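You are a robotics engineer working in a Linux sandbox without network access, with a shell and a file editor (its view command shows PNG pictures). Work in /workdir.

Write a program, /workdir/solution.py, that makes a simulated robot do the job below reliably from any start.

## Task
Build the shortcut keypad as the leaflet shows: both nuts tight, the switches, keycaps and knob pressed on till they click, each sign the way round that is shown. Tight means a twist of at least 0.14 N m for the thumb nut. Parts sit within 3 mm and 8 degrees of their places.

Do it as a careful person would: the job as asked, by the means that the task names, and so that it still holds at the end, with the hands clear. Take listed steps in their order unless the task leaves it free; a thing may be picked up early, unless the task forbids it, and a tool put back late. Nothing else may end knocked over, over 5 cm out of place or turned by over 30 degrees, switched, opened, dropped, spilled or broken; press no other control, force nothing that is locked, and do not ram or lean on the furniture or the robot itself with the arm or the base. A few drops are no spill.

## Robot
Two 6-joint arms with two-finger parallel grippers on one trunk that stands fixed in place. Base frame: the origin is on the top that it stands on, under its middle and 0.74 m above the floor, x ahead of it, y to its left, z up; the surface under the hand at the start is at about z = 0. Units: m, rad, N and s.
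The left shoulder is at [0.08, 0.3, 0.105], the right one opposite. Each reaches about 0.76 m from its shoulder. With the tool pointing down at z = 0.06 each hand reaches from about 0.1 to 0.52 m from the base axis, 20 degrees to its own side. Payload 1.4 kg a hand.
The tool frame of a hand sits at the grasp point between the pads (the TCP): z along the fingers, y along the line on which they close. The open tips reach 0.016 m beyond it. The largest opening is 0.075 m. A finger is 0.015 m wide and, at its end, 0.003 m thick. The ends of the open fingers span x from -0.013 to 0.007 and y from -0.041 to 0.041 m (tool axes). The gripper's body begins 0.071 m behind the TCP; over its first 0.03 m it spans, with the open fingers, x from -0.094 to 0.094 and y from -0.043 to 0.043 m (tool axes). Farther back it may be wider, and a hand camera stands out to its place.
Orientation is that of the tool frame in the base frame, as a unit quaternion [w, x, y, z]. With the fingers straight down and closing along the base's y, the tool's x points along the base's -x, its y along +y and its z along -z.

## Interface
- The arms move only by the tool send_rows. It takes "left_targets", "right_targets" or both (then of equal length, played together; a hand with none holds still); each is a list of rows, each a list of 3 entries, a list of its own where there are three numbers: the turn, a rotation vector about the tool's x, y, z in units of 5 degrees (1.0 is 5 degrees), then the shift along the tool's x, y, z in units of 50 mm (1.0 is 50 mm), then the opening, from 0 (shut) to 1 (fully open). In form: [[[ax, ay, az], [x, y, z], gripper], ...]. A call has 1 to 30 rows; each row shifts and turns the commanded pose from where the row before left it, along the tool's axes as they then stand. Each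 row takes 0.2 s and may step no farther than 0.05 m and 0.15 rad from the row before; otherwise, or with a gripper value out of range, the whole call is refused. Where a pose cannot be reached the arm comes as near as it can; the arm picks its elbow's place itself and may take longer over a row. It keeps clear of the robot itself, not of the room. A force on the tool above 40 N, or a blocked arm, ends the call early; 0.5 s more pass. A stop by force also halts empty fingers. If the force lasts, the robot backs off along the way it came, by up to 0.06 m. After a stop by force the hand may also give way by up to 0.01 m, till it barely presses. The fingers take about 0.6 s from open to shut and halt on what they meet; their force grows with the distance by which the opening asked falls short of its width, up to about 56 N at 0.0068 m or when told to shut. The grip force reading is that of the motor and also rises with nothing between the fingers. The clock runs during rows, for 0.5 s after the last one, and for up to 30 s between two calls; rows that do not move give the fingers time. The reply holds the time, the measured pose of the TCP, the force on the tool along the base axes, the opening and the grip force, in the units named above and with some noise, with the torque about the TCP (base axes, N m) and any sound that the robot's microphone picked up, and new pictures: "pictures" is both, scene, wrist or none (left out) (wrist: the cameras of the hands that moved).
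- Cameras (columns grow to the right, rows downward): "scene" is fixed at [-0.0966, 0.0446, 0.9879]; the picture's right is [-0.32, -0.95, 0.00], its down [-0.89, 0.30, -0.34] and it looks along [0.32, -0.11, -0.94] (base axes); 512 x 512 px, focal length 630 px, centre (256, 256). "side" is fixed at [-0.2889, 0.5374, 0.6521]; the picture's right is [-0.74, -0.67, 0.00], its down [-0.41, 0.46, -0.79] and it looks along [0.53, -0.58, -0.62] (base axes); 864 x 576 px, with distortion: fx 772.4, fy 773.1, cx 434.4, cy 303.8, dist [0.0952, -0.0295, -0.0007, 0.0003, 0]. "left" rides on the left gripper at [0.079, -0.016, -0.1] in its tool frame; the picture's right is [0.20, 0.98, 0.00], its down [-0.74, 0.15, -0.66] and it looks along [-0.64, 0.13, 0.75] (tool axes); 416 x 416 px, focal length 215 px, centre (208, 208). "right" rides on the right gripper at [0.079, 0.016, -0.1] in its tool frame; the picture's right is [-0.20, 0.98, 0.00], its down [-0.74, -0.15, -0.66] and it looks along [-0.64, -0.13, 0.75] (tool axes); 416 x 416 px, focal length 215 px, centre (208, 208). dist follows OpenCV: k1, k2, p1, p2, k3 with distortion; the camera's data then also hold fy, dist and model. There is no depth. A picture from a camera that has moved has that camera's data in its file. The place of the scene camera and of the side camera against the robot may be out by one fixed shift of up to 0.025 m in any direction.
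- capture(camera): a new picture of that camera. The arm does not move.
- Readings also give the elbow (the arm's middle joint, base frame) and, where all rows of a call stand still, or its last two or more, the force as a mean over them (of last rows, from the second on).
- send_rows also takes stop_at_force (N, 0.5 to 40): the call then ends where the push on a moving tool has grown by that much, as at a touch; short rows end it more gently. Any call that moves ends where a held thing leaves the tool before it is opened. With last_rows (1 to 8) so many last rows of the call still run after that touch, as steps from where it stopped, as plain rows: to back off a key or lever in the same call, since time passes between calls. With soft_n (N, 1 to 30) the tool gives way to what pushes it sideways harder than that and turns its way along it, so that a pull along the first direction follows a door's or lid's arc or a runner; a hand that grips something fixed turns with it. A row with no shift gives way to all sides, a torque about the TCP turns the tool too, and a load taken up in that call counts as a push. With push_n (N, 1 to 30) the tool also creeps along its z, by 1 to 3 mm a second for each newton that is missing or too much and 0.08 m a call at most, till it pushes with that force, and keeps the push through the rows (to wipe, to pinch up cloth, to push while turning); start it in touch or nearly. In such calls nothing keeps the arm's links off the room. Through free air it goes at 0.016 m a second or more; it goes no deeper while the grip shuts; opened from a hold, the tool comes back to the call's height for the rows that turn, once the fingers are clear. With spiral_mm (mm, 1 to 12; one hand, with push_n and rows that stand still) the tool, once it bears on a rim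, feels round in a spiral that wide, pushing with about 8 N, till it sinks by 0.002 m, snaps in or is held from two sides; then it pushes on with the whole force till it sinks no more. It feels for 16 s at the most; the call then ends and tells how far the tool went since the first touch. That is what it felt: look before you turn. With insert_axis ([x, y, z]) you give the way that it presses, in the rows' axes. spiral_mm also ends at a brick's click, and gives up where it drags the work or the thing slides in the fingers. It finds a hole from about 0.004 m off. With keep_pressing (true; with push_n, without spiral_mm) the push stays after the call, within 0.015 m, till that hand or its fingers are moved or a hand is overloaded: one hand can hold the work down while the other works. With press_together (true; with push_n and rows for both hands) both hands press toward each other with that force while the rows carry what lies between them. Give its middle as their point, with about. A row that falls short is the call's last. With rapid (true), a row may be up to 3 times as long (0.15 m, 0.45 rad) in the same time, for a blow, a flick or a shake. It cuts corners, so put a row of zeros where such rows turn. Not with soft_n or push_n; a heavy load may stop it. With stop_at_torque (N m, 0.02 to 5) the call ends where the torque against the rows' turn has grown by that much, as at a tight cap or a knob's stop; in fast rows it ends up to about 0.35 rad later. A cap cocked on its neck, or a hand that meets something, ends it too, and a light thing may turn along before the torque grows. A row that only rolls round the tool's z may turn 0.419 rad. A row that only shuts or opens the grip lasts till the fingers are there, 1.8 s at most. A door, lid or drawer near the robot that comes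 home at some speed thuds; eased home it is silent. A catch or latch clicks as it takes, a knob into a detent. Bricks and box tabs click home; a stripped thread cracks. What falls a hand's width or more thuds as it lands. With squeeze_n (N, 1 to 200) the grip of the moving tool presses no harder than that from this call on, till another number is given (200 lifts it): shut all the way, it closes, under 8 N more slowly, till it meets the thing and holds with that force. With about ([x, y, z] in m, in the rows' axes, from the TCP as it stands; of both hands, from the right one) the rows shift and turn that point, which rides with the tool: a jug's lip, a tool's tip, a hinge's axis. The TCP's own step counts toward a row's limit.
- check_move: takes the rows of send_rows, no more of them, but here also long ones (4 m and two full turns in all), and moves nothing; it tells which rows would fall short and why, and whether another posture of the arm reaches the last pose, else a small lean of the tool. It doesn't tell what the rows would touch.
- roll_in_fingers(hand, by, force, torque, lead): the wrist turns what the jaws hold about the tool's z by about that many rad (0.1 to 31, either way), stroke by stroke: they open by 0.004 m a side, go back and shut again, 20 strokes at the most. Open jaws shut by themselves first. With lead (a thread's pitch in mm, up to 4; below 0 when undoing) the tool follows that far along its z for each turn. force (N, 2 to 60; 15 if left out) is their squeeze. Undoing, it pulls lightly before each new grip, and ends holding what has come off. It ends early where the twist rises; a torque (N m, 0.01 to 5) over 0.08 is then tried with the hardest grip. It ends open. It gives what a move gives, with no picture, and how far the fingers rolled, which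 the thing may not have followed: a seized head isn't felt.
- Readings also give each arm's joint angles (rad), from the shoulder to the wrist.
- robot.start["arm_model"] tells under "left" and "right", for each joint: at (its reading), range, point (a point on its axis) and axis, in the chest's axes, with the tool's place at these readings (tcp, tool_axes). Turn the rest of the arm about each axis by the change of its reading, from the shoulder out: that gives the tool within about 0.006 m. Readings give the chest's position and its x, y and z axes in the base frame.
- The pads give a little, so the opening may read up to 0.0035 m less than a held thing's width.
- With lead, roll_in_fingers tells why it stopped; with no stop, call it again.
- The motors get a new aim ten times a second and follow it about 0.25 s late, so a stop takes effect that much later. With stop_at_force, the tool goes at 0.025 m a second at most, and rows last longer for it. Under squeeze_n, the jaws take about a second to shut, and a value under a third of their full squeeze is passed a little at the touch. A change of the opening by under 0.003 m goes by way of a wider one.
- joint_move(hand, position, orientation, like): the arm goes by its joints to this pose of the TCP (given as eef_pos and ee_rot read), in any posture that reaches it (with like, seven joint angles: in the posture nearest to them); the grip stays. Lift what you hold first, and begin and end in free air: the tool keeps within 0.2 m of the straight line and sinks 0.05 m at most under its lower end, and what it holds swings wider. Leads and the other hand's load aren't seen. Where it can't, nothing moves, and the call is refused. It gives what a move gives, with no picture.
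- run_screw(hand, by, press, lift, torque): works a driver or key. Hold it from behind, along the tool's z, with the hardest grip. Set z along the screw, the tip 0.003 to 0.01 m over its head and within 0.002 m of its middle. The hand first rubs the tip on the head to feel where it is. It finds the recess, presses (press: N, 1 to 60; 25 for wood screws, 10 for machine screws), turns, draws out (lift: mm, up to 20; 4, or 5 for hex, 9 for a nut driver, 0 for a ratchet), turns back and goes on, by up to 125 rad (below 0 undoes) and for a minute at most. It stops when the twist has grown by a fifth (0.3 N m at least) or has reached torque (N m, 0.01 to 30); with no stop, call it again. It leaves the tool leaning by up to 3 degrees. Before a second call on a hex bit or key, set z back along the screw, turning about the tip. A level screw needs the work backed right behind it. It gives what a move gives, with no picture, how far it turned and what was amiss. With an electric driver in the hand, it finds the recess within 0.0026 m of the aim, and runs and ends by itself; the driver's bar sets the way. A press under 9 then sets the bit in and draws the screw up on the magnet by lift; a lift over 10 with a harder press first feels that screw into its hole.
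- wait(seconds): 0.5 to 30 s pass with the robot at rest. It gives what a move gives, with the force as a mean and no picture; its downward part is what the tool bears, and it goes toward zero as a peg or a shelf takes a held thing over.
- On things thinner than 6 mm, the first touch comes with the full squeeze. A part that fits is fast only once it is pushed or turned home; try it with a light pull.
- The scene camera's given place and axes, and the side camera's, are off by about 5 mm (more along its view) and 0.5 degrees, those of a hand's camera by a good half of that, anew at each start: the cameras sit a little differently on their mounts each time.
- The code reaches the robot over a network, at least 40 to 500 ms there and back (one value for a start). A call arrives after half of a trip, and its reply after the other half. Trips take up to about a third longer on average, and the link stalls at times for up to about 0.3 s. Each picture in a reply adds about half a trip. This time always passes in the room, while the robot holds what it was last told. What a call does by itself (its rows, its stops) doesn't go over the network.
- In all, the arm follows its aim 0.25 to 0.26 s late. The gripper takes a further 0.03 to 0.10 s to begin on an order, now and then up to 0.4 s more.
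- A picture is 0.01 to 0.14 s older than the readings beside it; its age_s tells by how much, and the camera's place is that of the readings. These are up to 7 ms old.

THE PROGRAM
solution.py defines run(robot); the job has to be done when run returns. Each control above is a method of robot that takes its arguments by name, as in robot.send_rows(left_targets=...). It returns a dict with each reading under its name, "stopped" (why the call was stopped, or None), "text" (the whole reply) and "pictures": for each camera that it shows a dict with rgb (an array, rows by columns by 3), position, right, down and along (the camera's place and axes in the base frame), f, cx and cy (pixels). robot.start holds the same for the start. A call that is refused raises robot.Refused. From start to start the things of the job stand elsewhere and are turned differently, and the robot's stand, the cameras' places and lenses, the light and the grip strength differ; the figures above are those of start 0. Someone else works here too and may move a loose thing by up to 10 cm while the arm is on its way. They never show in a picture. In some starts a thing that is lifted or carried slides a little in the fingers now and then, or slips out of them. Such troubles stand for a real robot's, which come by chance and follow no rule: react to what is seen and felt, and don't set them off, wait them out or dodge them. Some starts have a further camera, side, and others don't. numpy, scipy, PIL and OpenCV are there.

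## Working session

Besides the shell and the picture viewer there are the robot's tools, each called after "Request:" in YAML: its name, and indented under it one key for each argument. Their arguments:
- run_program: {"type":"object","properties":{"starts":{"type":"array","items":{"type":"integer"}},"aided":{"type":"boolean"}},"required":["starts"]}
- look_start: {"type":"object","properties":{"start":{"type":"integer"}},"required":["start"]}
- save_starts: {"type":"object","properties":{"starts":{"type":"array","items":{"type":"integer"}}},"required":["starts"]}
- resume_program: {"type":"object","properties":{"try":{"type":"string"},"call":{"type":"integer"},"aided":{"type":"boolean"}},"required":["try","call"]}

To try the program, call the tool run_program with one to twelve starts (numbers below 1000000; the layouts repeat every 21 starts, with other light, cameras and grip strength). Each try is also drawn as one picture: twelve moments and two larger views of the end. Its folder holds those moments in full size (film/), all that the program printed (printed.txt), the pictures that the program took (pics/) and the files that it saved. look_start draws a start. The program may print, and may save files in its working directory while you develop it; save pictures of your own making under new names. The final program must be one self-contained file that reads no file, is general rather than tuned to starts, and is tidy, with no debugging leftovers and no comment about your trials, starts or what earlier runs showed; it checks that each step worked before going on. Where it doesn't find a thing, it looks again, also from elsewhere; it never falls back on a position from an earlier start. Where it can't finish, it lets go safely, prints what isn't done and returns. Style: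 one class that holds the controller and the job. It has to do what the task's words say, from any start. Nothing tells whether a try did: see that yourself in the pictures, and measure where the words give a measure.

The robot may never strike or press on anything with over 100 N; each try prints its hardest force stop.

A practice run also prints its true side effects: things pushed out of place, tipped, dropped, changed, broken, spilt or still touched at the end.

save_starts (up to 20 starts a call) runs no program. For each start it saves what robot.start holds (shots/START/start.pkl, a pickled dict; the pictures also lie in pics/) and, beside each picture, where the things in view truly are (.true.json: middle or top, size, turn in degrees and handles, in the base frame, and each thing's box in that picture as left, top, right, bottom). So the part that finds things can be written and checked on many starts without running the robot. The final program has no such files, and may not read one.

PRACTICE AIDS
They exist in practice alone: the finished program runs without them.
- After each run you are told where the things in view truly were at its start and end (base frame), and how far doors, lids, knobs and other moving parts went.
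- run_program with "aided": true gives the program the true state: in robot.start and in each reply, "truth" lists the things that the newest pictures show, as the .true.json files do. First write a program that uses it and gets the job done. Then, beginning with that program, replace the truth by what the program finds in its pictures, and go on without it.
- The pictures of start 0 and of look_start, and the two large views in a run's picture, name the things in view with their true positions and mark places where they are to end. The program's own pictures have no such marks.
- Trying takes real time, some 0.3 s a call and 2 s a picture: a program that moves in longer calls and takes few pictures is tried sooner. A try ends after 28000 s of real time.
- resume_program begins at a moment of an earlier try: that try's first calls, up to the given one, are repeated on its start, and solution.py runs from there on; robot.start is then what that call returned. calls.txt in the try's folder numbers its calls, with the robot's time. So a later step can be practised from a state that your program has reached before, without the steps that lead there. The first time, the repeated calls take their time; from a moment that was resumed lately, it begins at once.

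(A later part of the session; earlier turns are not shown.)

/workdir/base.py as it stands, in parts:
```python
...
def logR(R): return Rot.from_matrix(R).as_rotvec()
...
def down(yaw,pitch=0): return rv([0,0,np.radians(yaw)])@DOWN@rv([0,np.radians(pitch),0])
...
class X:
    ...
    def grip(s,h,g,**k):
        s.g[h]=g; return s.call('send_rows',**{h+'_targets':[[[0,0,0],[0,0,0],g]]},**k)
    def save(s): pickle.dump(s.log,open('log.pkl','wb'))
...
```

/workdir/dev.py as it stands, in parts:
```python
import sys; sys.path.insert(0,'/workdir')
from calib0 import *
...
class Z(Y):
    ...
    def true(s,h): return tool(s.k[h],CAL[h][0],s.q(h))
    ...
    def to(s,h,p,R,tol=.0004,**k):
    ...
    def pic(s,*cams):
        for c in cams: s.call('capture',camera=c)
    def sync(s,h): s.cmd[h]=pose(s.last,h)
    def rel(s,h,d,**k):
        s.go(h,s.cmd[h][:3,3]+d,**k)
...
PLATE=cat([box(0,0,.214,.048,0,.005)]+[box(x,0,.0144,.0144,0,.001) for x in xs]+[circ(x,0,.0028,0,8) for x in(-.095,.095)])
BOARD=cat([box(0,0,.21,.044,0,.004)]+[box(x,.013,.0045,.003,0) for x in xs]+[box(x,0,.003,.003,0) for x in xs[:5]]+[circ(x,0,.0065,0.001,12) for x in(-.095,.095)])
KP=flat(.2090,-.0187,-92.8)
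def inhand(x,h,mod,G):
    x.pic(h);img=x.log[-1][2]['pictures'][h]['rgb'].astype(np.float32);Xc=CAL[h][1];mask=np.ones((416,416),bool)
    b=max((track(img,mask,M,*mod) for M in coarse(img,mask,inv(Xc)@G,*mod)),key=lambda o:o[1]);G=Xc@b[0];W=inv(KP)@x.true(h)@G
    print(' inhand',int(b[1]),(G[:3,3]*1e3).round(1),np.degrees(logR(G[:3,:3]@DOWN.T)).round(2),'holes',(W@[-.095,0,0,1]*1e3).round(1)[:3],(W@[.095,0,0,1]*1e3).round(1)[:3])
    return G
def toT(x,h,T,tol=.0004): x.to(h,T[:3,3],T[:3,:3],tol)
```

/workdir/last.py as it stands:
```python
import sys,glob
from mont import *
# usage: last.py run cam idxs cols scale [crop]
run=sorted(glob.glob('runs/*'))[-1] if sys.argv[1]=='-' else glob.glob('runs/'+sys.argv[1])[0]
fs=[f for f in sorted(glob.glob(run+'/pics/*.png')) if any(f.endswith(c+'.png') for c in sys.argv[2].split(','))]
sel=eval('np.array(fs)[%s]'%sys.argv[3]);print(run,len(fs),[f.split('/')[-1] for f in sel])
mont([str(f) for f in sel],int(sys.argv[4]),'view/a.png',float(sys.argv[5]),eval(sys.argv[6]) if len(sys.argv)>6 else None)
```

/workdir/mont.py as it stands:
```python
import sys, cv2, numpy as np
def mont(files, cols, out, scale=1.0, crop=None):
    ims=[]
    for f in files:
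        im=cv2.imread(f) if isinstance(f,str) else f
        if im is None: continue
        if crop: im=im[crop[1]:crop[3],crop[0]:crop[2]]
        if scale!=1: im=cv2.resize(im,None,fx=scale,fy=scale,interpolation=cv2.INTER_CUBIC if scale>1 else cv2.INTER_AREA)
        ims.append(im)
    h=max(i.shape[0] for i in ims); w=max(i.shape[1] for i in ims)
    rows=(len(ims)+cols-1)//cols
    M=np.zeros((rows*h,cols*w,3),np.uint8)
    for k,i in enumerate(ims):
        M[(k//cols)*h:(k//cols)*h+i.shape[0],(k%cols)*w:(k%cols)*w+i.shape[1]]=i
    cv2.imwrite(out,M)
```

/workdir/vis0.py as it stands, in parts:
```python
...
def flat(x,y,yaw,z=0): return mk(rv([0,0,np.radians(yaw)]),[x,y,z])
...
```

```bash
cd /workdir
cat >> dev.py <<'E'
def find(x,h,name,near):
    x.pic(h);T=[t for t in x.log[-1][2]['truth'] if t['name'].startswith(name)]
    t=min(T,key=lambda t:np.linalg.norm(np.array(t['centre'][:2])-near));return np.array(t['centre'][:2]),t['yaw']
def lower(x,h,d,f,tag='down'):
    x.rel(h,[0,0,-d],step=.002,stop_at_force=f); st=x.last['stopped']
    if st: x.sync(h)
    T=inv(KP)@x.true(h);print(tag,len(x.log)-1,(T[:3,3]*1e3).round(1),x.last[h+'_wrist_force'],x.last[h+'_finger_gap'],(st or '')[25:60],extra(x));return st
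def extra(x): return [(k,v) for k,v in x.last.items() if k not in x.r.start and k not in('truth',) and 'mean' not in k and 'allow' not in k and 'stopped' not in k]
def rep(x,h,tag):
    T=inv(KP)@x.true(h);print(tag,len(x.log)-1,(T[:3,3]*1e3).round(1),np.degrees(logR(T[:3,:3]@DOWN.T)).round(1),x.last[h+'_wrist_force'],x.last[h+'_ft_torque'][2],x.last[h+'_finger_gap'],x.last['stopped'],extra(x))
E
cat > solution.py <<'E'
import sys; sys.path.insert(0,'/workdir')
from dev import *
def run(robot):
    x=Z(robot); h='left'
    try:
      Z.say=lambda *a:None
      for mod,p,yaw,z,g in((BOARD,[.297,-.03],-90,.021,.75),(PLATE,[.3693,-.031],-85,.025,.82)):
        x.g[h]=g;R=down(yaw)
        x.to(h,p+[.06],R,.002)
        x.to(h,p+[z],R,.001)
        x.grip(h,0,squeeze_n=25)
        x.to(h,p+[.07],R,.002)
        G=inhand(x,h,mod,mk(DOWN,[-.02,0,.009]))
        toT(x,h,KP@flat(0,0,0,.06)@inv(G),.002)
        toT(x,h,KP@flat(0,0,0,.045)@inv(G))
        lower(x,h,.04,5); G=inhand(x,h,mod,G)
        x.grip(h,g)
        x.rel(h,[0,0,.04]); inhand(x,h,mod,inv(x.true(h))@KP@flat(0,0,0,.022))
      x.g[h]=.5;R=down(-60)
      x.to(h,[.233,.14,.07],R,.002);p,_=find(x,h,'thumb',[.233,.14])
      x.to(h,[*p,.04],R,.001);x.pic(h);x.to(h,[*p,.02],R,.001);x.pic(h)
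      x.grip(h,0,squeeze_n=25);rep(x,h,'grip');x.to(h,[*p,.07],R,.002);x.pic(h)
      s=(KP@[-.095,0,0,1])[:2]
      x.to(h,[*s,.075],R,.001);x.pic(h);x.to(h,[*s,.062],R);x.pic(h)
      lower(x,h,.015,3);x.pic(h,'side')
    finally: x.save()
E
```

```text
(no output)
```

Request:
run_program:
  starts: [0]
  aided: true

```text
start 0: the program crashed; ended at 67 s after 64 calls; force stops 0; side effects: kp plate is still touched; picture: runs/011_start0/film.png
truly, at the start (base frame, m): keypad base middle [0.202, -0.019, 0.019], turned -92.0 degrees; circuit board middle [0.297, -0.05, 0.019], turned -90.0 degrees; switch plate middle [0.371, -0.051, 0.012], turned -85.0 degrees; thumb nut middle [0.233, 0.14, 0.007], turned -83.0 degrees; thumb nut middle [0.014, 0.071, 0.007], turned 162.0 degrees; red key switch middle [0.007, 0.189, 0.008], turned -52.0 degrees; blue key switch middle [0.358, 0.239, 0.008], turned 14.0 degrees; yellow key switch middle [0.068, 0.091, 0.008], turned -13.0 degrees; green key switch middle [0.037, 0.137, 0.008], turned -5.0 degrees; brown key switch middle [0.084, 0.023, 0.008], turned -74.0 degrees; teal keycap middle [0.093, -0.043, 0.006], turned 22.0 degrees; orange keycap middle [0.052, -0.096, 0.006], turned -179.0 degrees; purple keycap middle [0.203, -0.235, 0.006], turned 2.0 degrees; pink keycap middle [0.155, -0.318, 0.006], turned 169.0 degrees; cream keycap middle [0.202, -0.295, 0.006], turned 50.0 degrees; knurled knob middle [0.401, -0.263, 0.009], turned 60.0 degrees
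truly, at the end (base frame, m): keypad base middle [0.202, -0.019, 0.019], turned -92.0 degrees; circuit board middle [0.208, -0.019, 0.027], turned -92.0 degrees; switch plate middle [0.371, -0.052, 0.054], turned -84.0 degrees; thumb nut middle [0.233, 0.14, 0.007], turned -83.0 degrees; thumb nut middle [0.014, 0.071, 0.007], turned 162.0 degrees; red key switch middle [0.007, 0.189, 0.008], turned -52.0 degrees; blue key switch middle [0.358, 0.239, 0.008], turned 14.0 degrees; yellow key switch middle [0.068, 0.091, 0.008], turned -13.0 degrees; green key switch middle [0.037, 0.137, 0.008], turned -5.0 degrees; brown key switch middle [0.084, 0.023, 0.008], turned -74.0 degrees; teal keycap middle [0.093, -0.043, 0.006], turned 22.0 degrees; orange keycap middle [0.052, -0.096, 0.006], turned -179.0 degrees; purple keycap middle [0.203, -0.235, 0.006], turned 2.0 degrees; pink keycap middle [0.155, -0.318, 0.006], turned 169.0 degrees; cream keycap middle [0.202, -0.295, 0.006], turned 50.0 degrees; knurled knob middle [0.401, -0.263, 0.009], turned 60.0 degrees
 inhand 179 [-19.5  -0.2   8.5] [ 0.72 -0.24  0.73] holes [-69.6  85.3  61.5] [120.3  92.3  62.7]
down 27 [-20.5  -0.7  29.3] [0.1, 0.5, -0.3] 0.0435 and): the force on the tool changed []
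 inhand 181 [-19.4  -0.3   8.4] [ 1.44 -0.14  0.7 ] holes [-96.1  -0.4  20.9] [93.9 -0.9 20.8]
 inhand 189 [-23.2   0.7  40.4] [ 1.08 -1.98  0.65] holes [-96.   -0.7  20.1] [94. -1. 20.]
 inhand 224 [-20.2   0.2  11.7] [ 0.81  0.14 -0.26] holes [-69.3 150.4  56.9] [118.8 177.   56.7]
Traceback (most recent call last):
  File "solution.py", line 14, in run
    toT(x,h,KP@flat(0,0,0,.06)@inv(G),.002)
    ~~~^^^^^^^^^^^^^^^^^^^^^^^^^^^^^^^^^^^^
  File "/workdir/dev.py", line 51, in toT
    def toT(x,h,T,tol=.0004): x.to(h,T[:3,3],T[:3,:3],tol)
                              ~~~~^^^^^^^^^^^^^^^^^^^^^^^^
  File "/workdir/dev.py", line 18, in to
    if np.linalg.norm(M[:3,3]-s.cmd[h][:3,3])>.06 or np.linalg.norm(logR(M[:3,:3].T@s.cmd[h][:3,:3]))>.3: s.goj(h,M[:3,3],M[:3,:3])
                                                                                                          ~~~~~^^^^^^^^^^^^^^^^^^^^
  File "/workdir/base.py", line 79, in goj
    Ts=[K.fk(q0+(q1-q0)*i/n) for i in range(n+1)]
                 ~~^~~
TypeError: unsupported operand type(s) for -: 'float' and 'NoneType'
```

```bash
cd /workdir; python3 last.py - left 6: 4 1.1 "(60,0,380,300)"
```

```text
runs/011_start0 5 []Traceback (most recent call last):
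  File "/workdir/last.py", line 7, in <module>
    mont([str(f) for f in sel],int(sys.argv[4]),'view/a.png',float(sys.argv[5]),eval(sys.argv[6]) if len(sys.argv)>6 else None)
    ~~~~^^^^^^^^^^^^^^^^^^^^^^^^^^^^^^^^^^^^^^^^^^^^^^^^^^^^^^^^^^^^^^^^^^^^^^^^^^^^^^^^^^^^^^^^^^^^^^^^^^^^^^^^^^^^^^^^^^^^^^^
  File "/workdir/mont.py", line 10, in mont
    h=max(i.shape[0] for i in ims); w=max(i.shape[1] for i in ims)
ValueError: max() iterable argument is empty
```

View /workdir/view/a.png

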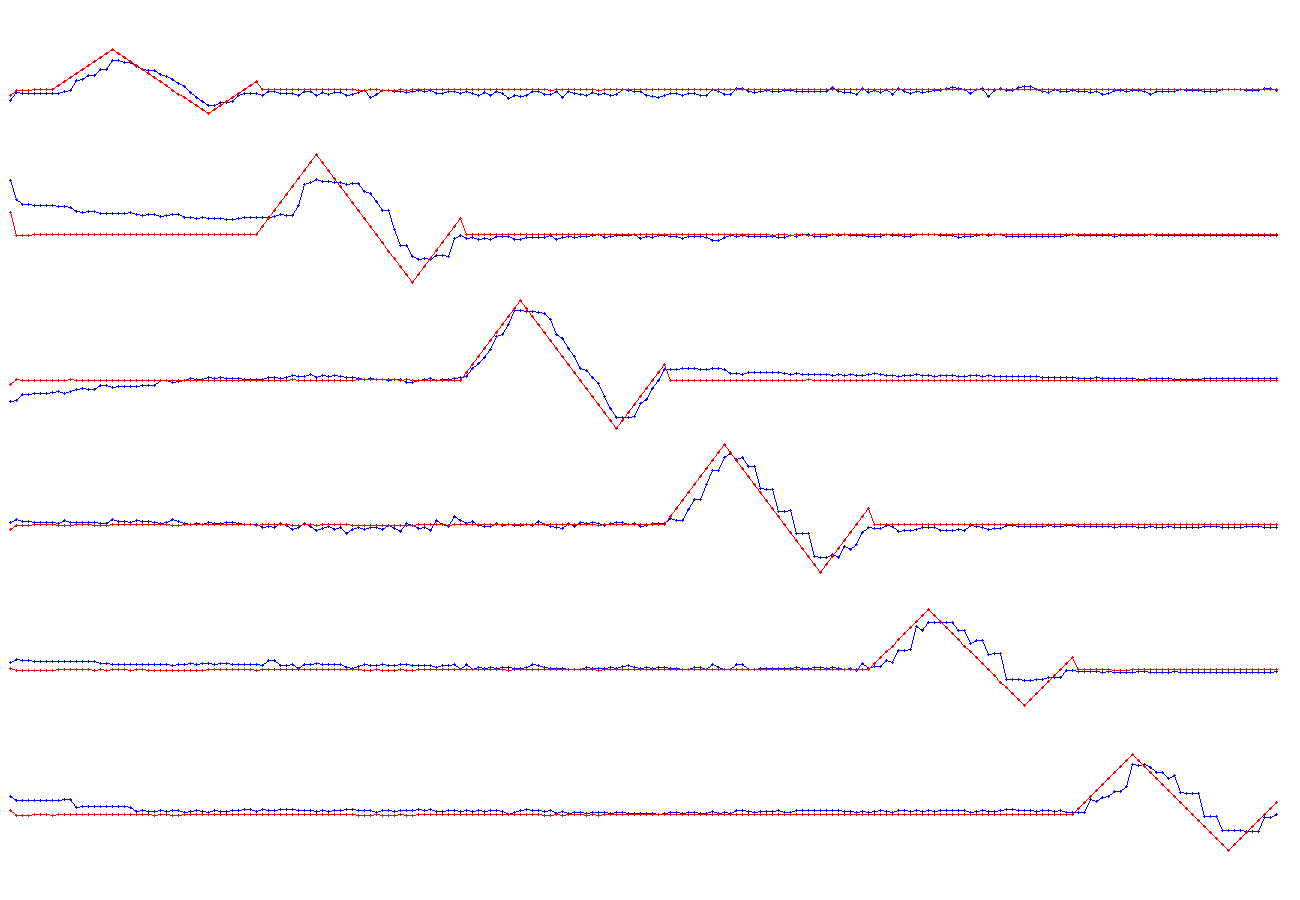

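```bash
cd /workdir; ls; cat base.py; cat dev.py; cat solution.py
```

```text
__pycache__
base.py
cal0.pkl
calib0.py
dev.py
e1.py
e2.py
last.py
mont.py
o.txt
pics
runs
shots
solution.py
start0
t1.py
t2.py
t3.py
t4.py
t5.py
t6.py
t7.py
truth.py
view
views0.pkl
vis0.py
import numpy as np, pickle, os, time
from scipy.spatial.transform import Rotation as Rot
def rv(v): return Rot.from_rotvec(v).as_matrix()
def logR(R): return Rot.from_matrix(R).as_rotvec()
def mk(R,p):
    T=np.eye(4);T[:3,:3]=R;T[:3,3]=p;return T
def inv(T): return mk(T[:3,:3].T,-T[:3,:3].T@T[:3,3])
DOWN=np.diag([-1.,1,-1])
def down(yaw,pitch=0): return rv([0,0,np.radians(yaw)])@DOWN@rv([0,np.radians(pitch),0])
def pose(r,h):
    w,x,y,z=r[h+'_ee_rot']; return mk(Rot.from_quat([x,y,z,w]).as_matrix(),r[h+'_eef_pos'])
class X:
    def __init__(s,robot):
        s.r=robot; s.last=robot.start; s.log=[('start',None,robot.start)]
        s.cmd={h:pose(s.last,h) for h in('left','right')}; s.g={'left':1.,'right':1.}
    def call(s,name,**k):
        t=time.time()
        r=getattr(s.r,name)(**k); s.log.append((name,k,r,{h:s.cmd[h].copy() for h in s.cmd},time.time()-t))
        if 'left_eef_pos' in r: s.last=r
        return r
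    def rows(s,h,T,step=.03,turn=.12,n=None):
        A=s.cmd[h]; d=T[:3,3]-A[:3,3]; w=logR(A[:3,:3].T@T[:3,:3])
        n=n or max(1,int(np.ceil(max(np.linalg.norm(d)/step,np.linalg.norm(w)/turn))))
        out=[];R=A[:3,:3]
        for i in range(n):
            out.append([(w/n/np.radians(5)).tolist(),(R.T@d/n/.05).tolist(),s.g[h]]); R=R@rv(w/n)
        s.cmd[h]=T.copy(); return out
    def go(s,h,p,R=None,still=0,step=.03,n=None,**k):
        T=mk(s.cmd[h][:3,:3] if R is None else R,p)
        rows=s.rows(h,T,step,n=n)+[[[0,0,0],[0,0,0],s.g[h]]]*still
        while len(rows)>30:
            s.call('send_rows',**{h+'_targets':rows[:30]}); rows=rows[30:]
        r=s.call('send_rows',**{h+'_targets':rows},**k)
        s.show(h); return r
    def show(s,h):
        r=s.last;M=pose(r,h);C=s.cmd[h]
        print(h,'t%.1f'%r['clock'],'cmd',C[:3,3].round(4),'err mm',((M[:3,3]-C[:3,3])*1e3).round(1),'deg',np.degrees(logR(M[:3,:3]@C[:3,:3].T)).round(2),'F',r[h+'_wrist_force'],'q',r[h+'_joint angles'],r['stopped'])
    def grip(s,h,g,**k):
        s.g[h]=g; return s.call('send_rows',**{h+'_targets':[[[0,0,0],[0,0,0],g]]},**k)
    def save(s): pickle.dump(s.log,open('log.pkl','wb'))
IDX=[0,1,3,4,5,6]
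class Kin:
    def __init__(s,start,h):
        m=start['arm_model'][h]; c=np.array([0,0,.105])
        s.at=np.array(m['at'])[IDX]; s.lim=np.array(m['range'])[IDX]
        s.pt=np.array(m['point'])[IDX]+c; s.ax=np.array(m['axis'])[IDX]; s.ax/=np.linalg.norm(s.ax,axis=1)[:,None]
        s.T0=mk(Rot.from_matrix(np.array(m['tool_axes']).T).as_matrix(),np.array(m['tcp'])+c)
    def fk(s,q,jac=False):
        Rs=Rot.from_rotvec(s.ax*(q-s.at)[:,None]).as_matrix(); R=np.eye(3);p=np.zeros(3);A=[];P=[]
        for i in range(6):
            A.append(R@s.ax[i]);P.append(R@s.pt[i]+p)
            p=p+R@(s.pt[i]-Rs[i]@s.pt[i]);R=R@Rs[i]
        T=mk(R,p)@s.T0
        if not jac: return T
        A=np.array(A);P=np.array(P)
        return T,np.vstack([np.cross(A,T[:3,3]-P).T,A.T]),A,P
    def ik(s,T,q=None):
        if q is None:
            w=T[:3,3]-.166*T[:3,2]-.044*T[:3,0]; az=np.arctan2(w[1]-s.pt[0,1],w[0]-s.pt[0,0]); sg=s.ax[0,2]
            yaw=np.arctan2(-T[0,1],T[1,1]); d=(az-yaw+np.pi)%(2*np.pi)-np.pi
            q=np.array([az*sg,.3,1.6,1.2,1.57,d*sg])
        q=q.copy()
        for i in range(40):
            M,J,_,_=s.fk(q,True); e=np.r_[T[:3,3]-M[:3,3],logR(T[:3,:3]@M[:3,:3].T)]
            if np.abs(e).max()<1e-7: return q
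            d=np.linalg.solve(J.T@J+1e-8*np.eye(6),J.T@e); q+=d*min(1,.5/np.abs(d).max())
        return None
    def margin(s,q): return -9 if q is None else np.minimum(q-s.lim[:,0],s.lim[:,1]-q).min()
def jq(r,h): return np.array(r[h+'_joint angles'])[IDX]
class Y(X):
    def __init__(s,robot):
        super().__init__(robot); s.k={h:Kin(robot.start,h) for h in s.cmd}
        for h in s.cmd: s.cmd[h]=s.k[h].fk(s.k[h].at)
    def goj(s,h,p,R,still=0,show=True,**k):
        K=s.k[h];q0=K.ik(s.cmd[h],jq(s.last,h));q1=K.ik(mk(R,p))
        if K.margin(q1)<.04: print('unreachable',p);return None
        n=1
        while True:
            Ts=[K.fk(q0+(q1-q0)*i/n) for i in range(n+1)]
            if all(np.linalg.norm(a[:3,3]-b[:3,3])<.04 and np.linalg.norm(logR(a[:3,:3].T@b[:3,:3]))<.14 for a,b in zip(Ts,Ts[1:])):break
            n+=1
        rows=sum([s.rows(h,T,n=1) for T in Ts[1:]],[])+[[[0,0,0],[0,0,0],s.g[h]]]*still
        while len(rows)>30:
            s.call('send_rows',**{h+'_targets':rows[:30]}); rows=rows[30:]
        r=s.call('send_rows',**{h+'_targets':rows},**k)
        if show: s.show(h)
        return r
def qest(K,r,h):
    q=jq(r,h);M=pose(r,h);T,J,_,_=K.fk(q,True);e=np.r_[M[:3,3]-T[:3,3],logR(M[:3,:3]@T[:3,:3].T)];W=np.r_[[1/5e-5]*3,[1/6e-4]*3]
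    A=J*W[:,None];return q+np.linalg.solve(A.T@A+np.eye(6)/5e-4**2,A.T@(e*W))
import sys; sys.path.insert(0,'/workdir')
from calib0 import *
CAL=pickle.load(open('/workdir/cal0.pkl','rb'))
class Z(Y):
    def show(s,h): pass
    def q(s,h): return s.k[h].ik(pose(s.last,h),jq(s.last,h))
    def true(s,h): return tool(s.k[h],CAL[h][0],s.q(h))
    def read_for(s,h,T):
        K=s.k[h];M=T.copy()
        for i in range(5):
            q=K.ik(M);A=tool(K,CAL[h][0],q);M=mk(T[:3,:3]@A[:3,:3].T@M[:3,:3],M[:3,3]+T[:3,3]-A[:3,3])
        return M
    def say(s,h,tag=''):
        T=s.true(h);r=s.last
        print(tag,len(s.log)-1,(T[:3,3]*1e3).round(1),'lag',((s.cmd[h]-pose(r,h))[:3,3]*1e3).round(1),'F',r[h+'_wrist_force'],'gap',r[h+'_finger_gap'],r[h+'_finger_force'],r['stopped'],[(k,v) for k,v in r.items() if k not in s.r.start and k not in('truth',) and 'mean' not in k and 'allow' not in k])
    def to(s,h,p,R,tol=.0004,**k):
        M=s.read_for(h,mk(R,p))
        if np.linalg.norm(M[:3,3]-s.cmd[h][:3,3])>.06 or np.linalg.norm(logR(M[:3,:3].T@s.cmd[h][:3,:3]))>.3: s.goj(h,M[:3,3],M[:3,:3])
        else: s.go(h,M[:3,3],M[:3,:3],step=.01)
        for i in range(10):
            A=pose(s.last,h);e=M[:3,3]-A[:3,3]
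            if np.linalg.norm(e)<tol: break
            s.go(h,s.cmd[h][:3,3]+e,rv(.5*logR(M[:3,:3]@A[:3,:3].T))@s.cmd[h][:3,:3])
        s.say(h,'to i%d e%.1f'%(i,np.linalg.norm(e)*1e3))
    def pic(s,*cams):
        for c in cams: s.call('capture',camera=c)
    def sync(s,h): s.cmd[h]=pose(s.last,h)
    def rel(s,h,d,**k):
        s.go(h,s.cmd[h][:3,3]+d,**k)
    def still(s,h,n,**k):
        return s.call('send_rows',**{h+'_targets':[[[0,0,0],[0,0,0],s.g[h]]]*n},**k)
def truth(robot,name,i=0): return [t for t in robot.start['truth'] if t['name'].startswith(name)][i]
def resumed(robot,run,call):
    L=pickle.load(open(glob.glob('/workdir/runs/'+run)[0]+'/log.pkl','rb'))
    if 'arm_model' not in robot.start: robot.start['arm_model']=L[0][2]['arm_model']
    x=Z(robot); x.log=L[:call+1]; x.cmd=L[call][3]
    for l in L[1:call+1]:
        for h in x.g:
            if h+'_targets' in l[1]: x.g[h]=l[1][h+'_targets'][-1][2]
    return x
import glob
xs=np.arange(-.06,.061,.024)
PLATE=cat([box(0,0,.214,.048,0,.005)]+[box(x,0,.0144,.0144,0,.001) for x in xs]+[circ(x,0,.0028,0,8) for x in(-.095,.095)])
BOARD=cat([box(0,0,.21,.044,0,.004)]+[box(x,.013,.0045,.003,0) for x in xs]+[box(x,0,.003,.003,0) for x in xs[:5]]+[circ(x,0,.0065,0.001,12) for x in(-.095,.095)])
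KP=flat(.2090,-.0187,-92.8)
def inhand(x,h,mod,G):
    x.pic(h);img=x.log[-1][2]['pictures'][h]['rgb'].astype(np.float32);Xc=CAL[h][1];mask=np.ones((416,416),bool)
    b=max((track(img,mask,M,*mod) for M in coarse(img,mask,inv(Xc)@G,*mod)),key=lambda o:o[1]);G=Xc@b[0];W=inv(KP)@x.true(h)@G
    print(' inhand',int(b[1]),(G[:3,3]*1e3).round(1),np.degrees(logR(G[:3,:3]@DOWN.T)).round(2),'holes',(W@[-.095,0,0,1]*1e3).round(1)[:3],(W@[.095,0,0,1]*1e3).round(1)[:3])
    return G
def toT(x,h,T,tol=.0004): x.to(h,T[:3,3],T[:3,:3],tol)
def find(x,h,name,near):
    x.pic(h);T=[t for t in x.log[-1][2]['truth'] if t['name'].startswith(name)]
    t=min(T,key=lambda t:np.linalg.norm(np.array(t['centre'][:2])-near));return np.array(t['centre'][:2]),t['yaw']
def lower(x,h,d,f,tag='down'):
    x.rel(h,[0,0,-d],step=.002,stop_at_force=f); st=x.last['stopped']
    if st: x.sync(h)
    T=inv(KP)@x.true(h);print(tag,len(x.log)-1,(T[:3,3]*1e3).round(1),x.last[h+'_wrist_force'],x.last[h+'_finger_gap'],(st or '')[25:60],extra(x));return st
def extra(x): return [(k,v) for k,v in x.last.items() if k not in x.r.start and k not in('truth',) and 'mean' not in k and 'allow' not in k and 'stopped' not in k]
def rep(x,h,tag):
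    T=inv(KP)@x.true(h);print(tag,len(x.log)-1,(T[:3,3]*1e3).round(1),np.degrees(logR(T[:3,:3]@DOWN.T)).round(1),x.last[h+'_wrist_force'],x.last[h+'_ft_torque'][2],x.last[h+'_finger_gap'],x.last['stopped'],extra(x))
import sys; sys.path.insert(0,'/workdir')
from dev import *
def run(robot):
    x=Z(robot); h='left'
    try:
      Z.say=lambda *a:None
      for mod,p,yaw,z,g in((BOARD,[.297,-.03],-90,.021,.75),(PLATE,[.3693,-.031],-85,.025,.82)):
        x.g[h]=g;R=down(yaw)
        x.to(h,p+[.06],R,.002)
        x.to(h,p+[z],R,.001)
        x.grip(h,0,squeeze_n=25)
        x.to(h,p+[.07],R,.002)
        G=inhand(x,h,mod,mk(DOWN,[-.02,0,.009]))
        toT(x,h,KP@flat(0,0,0,.06)@inv(G),.002)
        toT(x,h,KP@flat(0,0,0,.045)@inv(G))
        lower(x,h,.04,5); G=inhand(x,h,mod,G)
        x.grip(h,g)
        x.rel(h,[0,0,.04]); inhand(x,h,mod,inv(x.true(h))@KP@flat(0,0,0,.022))
      x.g[h]=.5;R=down(-60)
      x.to(h,[.233,.14,.07],R,.002);p,_=find(x,h,'thumb',[.233,.14])
      x.to(h,[*p,.04],R,.001);x.pic(h);x.to(h,[*p,.02],R,.001);x.pic(h)
      x.grip(h,0,squeeze_n=25);rep(x,h,'grip');x.to(h,[*p,.07],R,.002);x.pic(h)
      s=(KP@[-.095,0,0,1])[:2]
      x.to(h,[*s,.075],R,.001);x.pic(h);x.to(h,[*s,.062],R);x.pic(h)
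      lower(x,h,.015,3);x.pic(h,'side')
    finally: x.save()
```

```bash
cd /workdir; cat vis0.py; cat t3.py; cat calib0.py; cat last.py; cat mont.py; cat truth.py; ls runs
```

```text
from base import *
import cv2
from scipy.ndimage import map_coordinates
def camT(p): return mk(Rot.from_matrix(np.c_[p['right'],p['down'],p['along']]).as_matrix(),p['position'])
def proj(Tco,P,f=215.2,c=207.5):
    Q=P@Tco[:3,:3].T+Tco[:3,3]; return Q[:,:2]/np.maximum(Q[:,2:],1e-3)*f+c
def rect(img,Tco,z,x0,x1,y0,y1,res):
    xs=np.arange(x0,x1,res);ys=np.arange(y1,y0,-res);X,Y_=np.meshgrid(xs,ys)
    uv=proj(Tco,np.c_[X.ravel(),Y_.ravel(),np.full(X.size,z)]).reshape(*X.shape,2).astype(np.float32)
    return cv2.remap(img,uv[...,0],uv[...,1],cv2.INTER_CUBIC)
def poly(pts,z,step=.003,closed=True):
    pts=np.array(pts,float);P=[];T=[]
    for a,b in zip(pts,np.roll(pts,-1,0) if closed else pts[1:]):
        n=max(1,int(round(np.linalg.norm(b-a)/step)));t=(np.arange(n)+.5)/n
        P.append(np.c_[a+t[:,None]*(b-a),np.full(n,z)]);T.append(np.tile(np.r_[(b-a)/np.linalg.norm(b-a),0],(n,1)))
    return np.vstack(P),np.vstack(T)
def box(cx,cy,w,h,z,cut=0,step=.003):
    o=[]
    for a,b in [((-w/2+cut,-h/2),(w/2-cut,-h/2)),((w/2,-h/2+cut),(w/2,h/2-cut)),((w/2-cut,h/2),(-w/2+cut,h/2)),((-w/2,h/2-cut),(-w/2,-h/2+cut))]:
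        o.append(poly(np.array([a,b])+[cx,cy],z,step,False))
    return cat(o)
def circ(cx,cy,r,z,n=12):
    a=np.arange(n)*2*np.pi/n; return np.c_[cx+r*np.cos(a),cy+r*np.sin(a),np.full(n,z)],np.c_[-np.sin(a),np.cos(a),0*a]
def cat(o): return np.vstack([a[0] for a in o]),np.vstack([a[1] for a in o])
def se3(d): return mk(rv(d[3:]),d[:3])
def edges(img,mask,Tco,P,T,r):
    uv=proj(Tco,P);t=proj(Tco,P+T*1e-4)-uv;t/=np.linalg.norm(t,axis=1)[:,None]+1e-12;n=np.c_[t[:,1],-t[:,0]]
    s=np.arange(-r-1,r+1.01,.25)
    prof=0
    for k in(-1,0,1):
        G=(uv[:,None]+n[:,None]*s[None,:,None]+t[:,None]*k*.8).astype(np.float32)
        prof=prof+cv2.remap(img,G[...,0],G[...,1],cv2.INTER_CUBIC)/3
    g=np.linalg.norm(prof[:,4:]-prof[:,:-4],axis=2);s=s[2:-2]
    sc=np.sqrt(g)*np.exp(-.5*(s/r)**2); pk=np.zeros_like(g,bool);pk[:,1:-1]=(g[:,1:-1]>=g[:,:-2])&(g[:,1:-1]>g[:,2:]);sc=sc*pk
    i=sc.argmax(1).clip(1,len(s)-2);a=np.arange(len(P));den=g[a,i-1]-2*g[a,i]+g[a,i+1]
    off=s[i]+.25*.5*(g[a,i-1]-g[a,i+1])/np.where(den<0,den,-1e9)
    ui=uv.round().astype(int).clip(0,415);ok=(sc.max(1)>0)&(uv>3).all(1)&(uv<412).all(1)&mask[ui[:,1],ui[:,0]]
    return uv+n*off[:,None],n,ok*g[a,i]/(g[a,i]+10)
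def track(img,mask,Tco,P,T,rs=(8,6,4,3,2,2,1.5),prior=1e-3):
    for r in rs:
        e,n,w=edges(img,mask,Tco,P,T,r)
        for it in range(3):
            uv=proj(Tco,P);res=((e-uv)*n).sum(1)
            J=np.stack([((proj(Tco@se3(np.eye(6)[k]*1e-6),P)-uv)*n).sum(1)/1e-6 for k in range(6)],1)
            W=w/(1+(res/(r*.3))**2)
            Tco=Tco@se3(np.linalg.solve(J.T@(J*W[:,None])+np.diag([1e4]*3+[300]*3),J.T@(W*res)))
    return Tco,(w*(abs(res)<.7)).sum(),res,w
def coarse(img,mask,Tco,P,T,R=40,st=2):
    gx=cv2.Sobel(img,-1,1,0)/8;gy=cv2.Sobel(img,-1,0,1)/8;Z=((gx+1j*gy)**2).sum(2);Z=Z/(abs(Z)+30)*mask
    Z=cv2.GaussianBlur(Z.real,(0,0),1.5)+1j*cv2.GaussianBlur(Z.imag,(0,0),1.5);Z=np.pad(Z,1)
    out=[]
    import itertools
    for a,b,c in itertools.product(np.arange(-9,9.1,.75),np.arange(-9,9.1,.75),[-4,-2,0,2,4]):
        M=mk(rv(np.radians([a,b,c])),[0,0,0])@Tco
        uv=proj(M,P[::3]);t=proj(M,P[::3]+T[::3]*1e-4)-uv;nn=(t[:,1]-1j*t[:,0])**2;nn/=abs(nn)+1e-20
        ui=(uv.round().astype(int)+1).clip(0,417);out.append(((Z[ui[:,1],ui[:,0]]*nn.conj()).real.sum(),M))
    out.sort(key=lambda o:-o[0]);return [o[1] for o in out[:4]]
def draw(img,Tco,P,k=2,col=(255,0,0),im=None):
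    if im is None: im=cv2.resize(img.astype(np.uint8),None,fx=k,fy=k,interpolation=cv2.INTER_CUBIC)
    for u in proj(Tco,P): cv2.circle(im,tuple(((u+.5)*k-.5).round().clip(-9,9999).astype(int).tolist()),1,col,-1)
    return im
def flat(x,y,yaw,z=0): return mk(rv([0,0,np.radians(yaw)]),[x,y,z])
def load(run):
    L=pickle.load(open(run+'/log.pkl','rb')); out=[]; r=L[0][2]
    for n,l in enumerate(L):
        if n==0: continue
        if 'left_eef_pos' in l[2]: r=l[2]
        for h,p in l[2]['pictures'].items():
            if h in('left','right'): out.append(dict(h=h,call=n,img=p['rgb'],C=camT(p),q=jq(r,h),T=pose(r,h),cmd=l[3][h],gap=r[h+'_finger_gap'],F=r[h+'_wrist_force']))
    return L[0][2],out
from vis0 import *
import sys
from scipy.optimize import least_squares
np.set_printoptions(linewidth=200,suppress=True)
for run in sys.argv[1:]:
  am,V0,masks=pickle.load(open(run+'/cal.pkl','rb'))
  for h in('left','right'):
    K=Kin({'arm_model':am},h)
    V=[v for v in V0 if v['h']==h and v['n']>200 and v['n']>.75*v['nv']]
    for v in V:
        v['q']=K.ik(v['T'],v['q']);v['qc']=K.ik(v['cmd'],v['q'])
    X0=np.mean([inv(v['T'])@v['C'] for v in V],0);X0=mk(Rot.from_matrix(X0[:3,:3]).as_matrix(),X0[:3,3])
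    for v in V:
        q=v['q']=K.ik(v['C']@inv(X0),v['q']);T,J,A,P=K.fk(q,True)
        com=[(1.3,(P[1]+P[2])/2,1),(1.2,(P[2]+P[3])/2,2),(.4,P[3],3),(.4,P[4],4),(.7,T[:3,3]-.12*T[:3,2]-.04*T[:3,0],5)]
        v['tau']=np.array([sum(A[j]@np.cross(c-P[j],[0,0,-9.81*m]) for m,c,k in com if k>=j) for j in range(6)])
    Vm=[v for v in V0[:30]+V0[79:109] if any(v is u for u in V)]
    def model(x,use,v):
        z=np.zeros(36);z[use]=x
        q=v['q']+z[:6]+z[12:18]*v['tau']+z[24:30]*np.tanh((v['qc']-v['q'])/.002)+z[30:36]*(v['q']-[.9,.3,1.5,1.2,1.57,0])
        return se3(z[18:24])@K.fk(q)@X0@se3(z[6:12])
    def res(x,use,V):
        o=[]
        for v in V:
            M=model(x,use,v);aim=inv(v['Ct'])@np.r_[.33,-.05,.01,1];o.append(np.r_[((M-v['Ct'])@aim)[:3]*1e3,np.degrees(logR(M[:3,:3]@v['Ct'][:3,:3].T))*2])
        return np.array(o)
    B=list(range(12))
    for name,use in[('off+cam',B),('+base',B+list(range(18,24))),('+grav',B+[13,14,15,16]+list(range(18,24))),('+grav+lash',B+[13,14,15,16]+list(range(18,30))),('all',B+[13,14,15,16]+list(range(18,36)))]:
        sig=np.r_[[.1]*6,[.003]*3,[.006]*3,[.02]*6,[.002]*3,[.003]*3,[.01]*6,[.02]*6][use]
        s=least_squares(lambda x:np.r_[res(x,use,Vm).ravel(),x/sig*.3],np.zeros(len(use)),loss='soft_l1',f_scale=.5)
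        r=res(s.x,use,Vm);z=np.zeros(36);z[use]=s.x
        print(h,name,len(Vm),'rms',np.sqrt((r**2).mean(0)).round(2))
        if name in('+grav+lash','off+cam'):print('    off',np.degrees(z[:6]).round(2),'cam',(z[6:12]*1e3).round(1),'grav',np.degrees(z[12:18]).round(2),'base',(z[18:24]*1e3).round(1),'lash',np.degrees(z[24:30]).round(2))
        if name=='+grav' and h=='left' and run.endswith('0'): print(res(s.x,use,V[-48::3]).round(2).T)
from vis0 import *
from scipy.optimize import least_squares
def tau(K,q):
    T,J,A,P=K.fk(q,True)
    com=[(1.3,(P[1]+P[2])/2,1),(1.2,(P[2]+P[3])/2,2),(.4,P[3],3),(.4,P[4],4),(.7,T[:3,3]-.12*T[:3,2]-.04*T[:3,0],5)]
    return np.array([sum(A[j]@np.cross(c-P[j],[0,0,-9.81*m]) for m,c,k in com if k>=j) for j in range(6)])
def tool(K,z,q): return se3(z[18:24])@K.fk(q+z[:6]+z[12:18]*tau(K,q))
if __name__=='__main__':
  am,V0,masks=pickle.load(open('runs/004_start0/cal.pkl','rb'));out={}
  for h in('left','right'):
    K=Kin({'arm_model':am},h)
    V=[v for v in V0[:30]+V0[79:109] if v['h']==h and v['n']>200 and v['n']>.75*v['nv']]
    X0=np.mean([inv(v['T'])@v['C'] for v in V],0);X0=mk(Rot.from_matrix(X0[:3,:3]).as_matrix(),X0[:3,3])
    for v in V: v['q']=K.ik(v['C']@inv(X0),v['q']);v['qc']=K.ik(v['cmd'],v['q']);v['tau']=tau(K,v['q'])
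    def res(z):
        o=[]
        for v in V:
            M=se3(z[18:24])@K.fk(v['q']+z[:6]+z[12:18]*v['tau']+z[24:30]*np.tanh((v['qc']-v['q'])/.002))@X0@se3(z[6:12]);aim=inv(v['Ct'])@np.r_[.33,-.05,.01,1];o.append(np.r_[((M-v['Ct'])@aim)[:3]*1e3,np.degrees(logR(M[:3,:3]@v['Ct'][:3,:3].T))*2])
        return np.r_[np.ravel(o),z/np.r_[[.1]*6,[.002]*3,[.005]*3,[.001,.001,.001,.02,.02,.001],[.01]*3,[.003]*3,[.003]*6]*.3]
    z=least_squares(res,np.zeros(30),loss='soft_l1',f_scale=.5).x;out[h]=(z,X0@se3(z[6:12]));print((z*1e3).round(1))
  pickle.dump(out,open('cal0.pkl','wb'))
import sys,glob
from mont import *
# usage: last.py run cam idxs cols scale [crop]
run=sorted(glob.glob('runs/*'))[-1] if sys.argv[1]=='-' else glob.glob('runs/'+sys.argv[1])[0]
fs=[f for f in sorted(glob.glob(run+'/pics/*.png')) if any(f.endswith(c+'.png') for c in sys.argv[2].split(','))]
sel=eval('np.array(fs)[%s]'%sys.argv[3]);print(run,len(fs),[f.split('/')[-1] for f in sel])
mont([str(f) for f in sel],int(sys.argv[4]),'view/a.png',float(sys.argv[5]),eval(sys.argv[6]) if len(sys.argv)>6 else None)
import sys, cv2, numpy as np
def mont(files, cols, out, scale=1.0, crop=None):
    ims=[]
    for f in files:
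        im=cv2.imread(f) if isinstance(f,str) else f
        if im is None: continue
        if crop: im=im[crop[1]:crop[3],crop[0]:crop[2]]
        if scale!=1: im=cv2.resize(im,None,fx=scale,fy=scale,interpolation=cv2.INTER_CUBIC if scale>1 else cv2.INTER_AREA)
        ims.append(im)
    h=max(i.shape[0] for i in ims); w=max(i.shape[1] for i in ims)
    rows=(len(ims)+cols-1)//cols
    M=np.zeros((rows*h,cols*w,3),np.uint8)
    for k,i in enumerate(ims):
        M[(k//cols)*h:(k//cols)*h+i.shape[0],(k%cols)*w:(k%cols)*w+i.shape[1]]=i
    cv2.imwrite(out,M)
import json, glob, pickle, numpy as np
def things(s):
    out=[]
    for f in sorted(glob.glob(f'shots/{s}/pics/*.true.json')):
        for t in json.load(open(f))['things']:
            if not any(o['name']==t['name'] and o['centre']==t['centre'] for o in out): out.append(t)
    return out
def start(s): return pickle.load(open(f'shots/{s}/start.pkl','rb'))
003_start0
004_start0
004_start21
005_start0
006_start0
007_start0
008_start0
009_start0
010_start0
010_start3
011_start0
```

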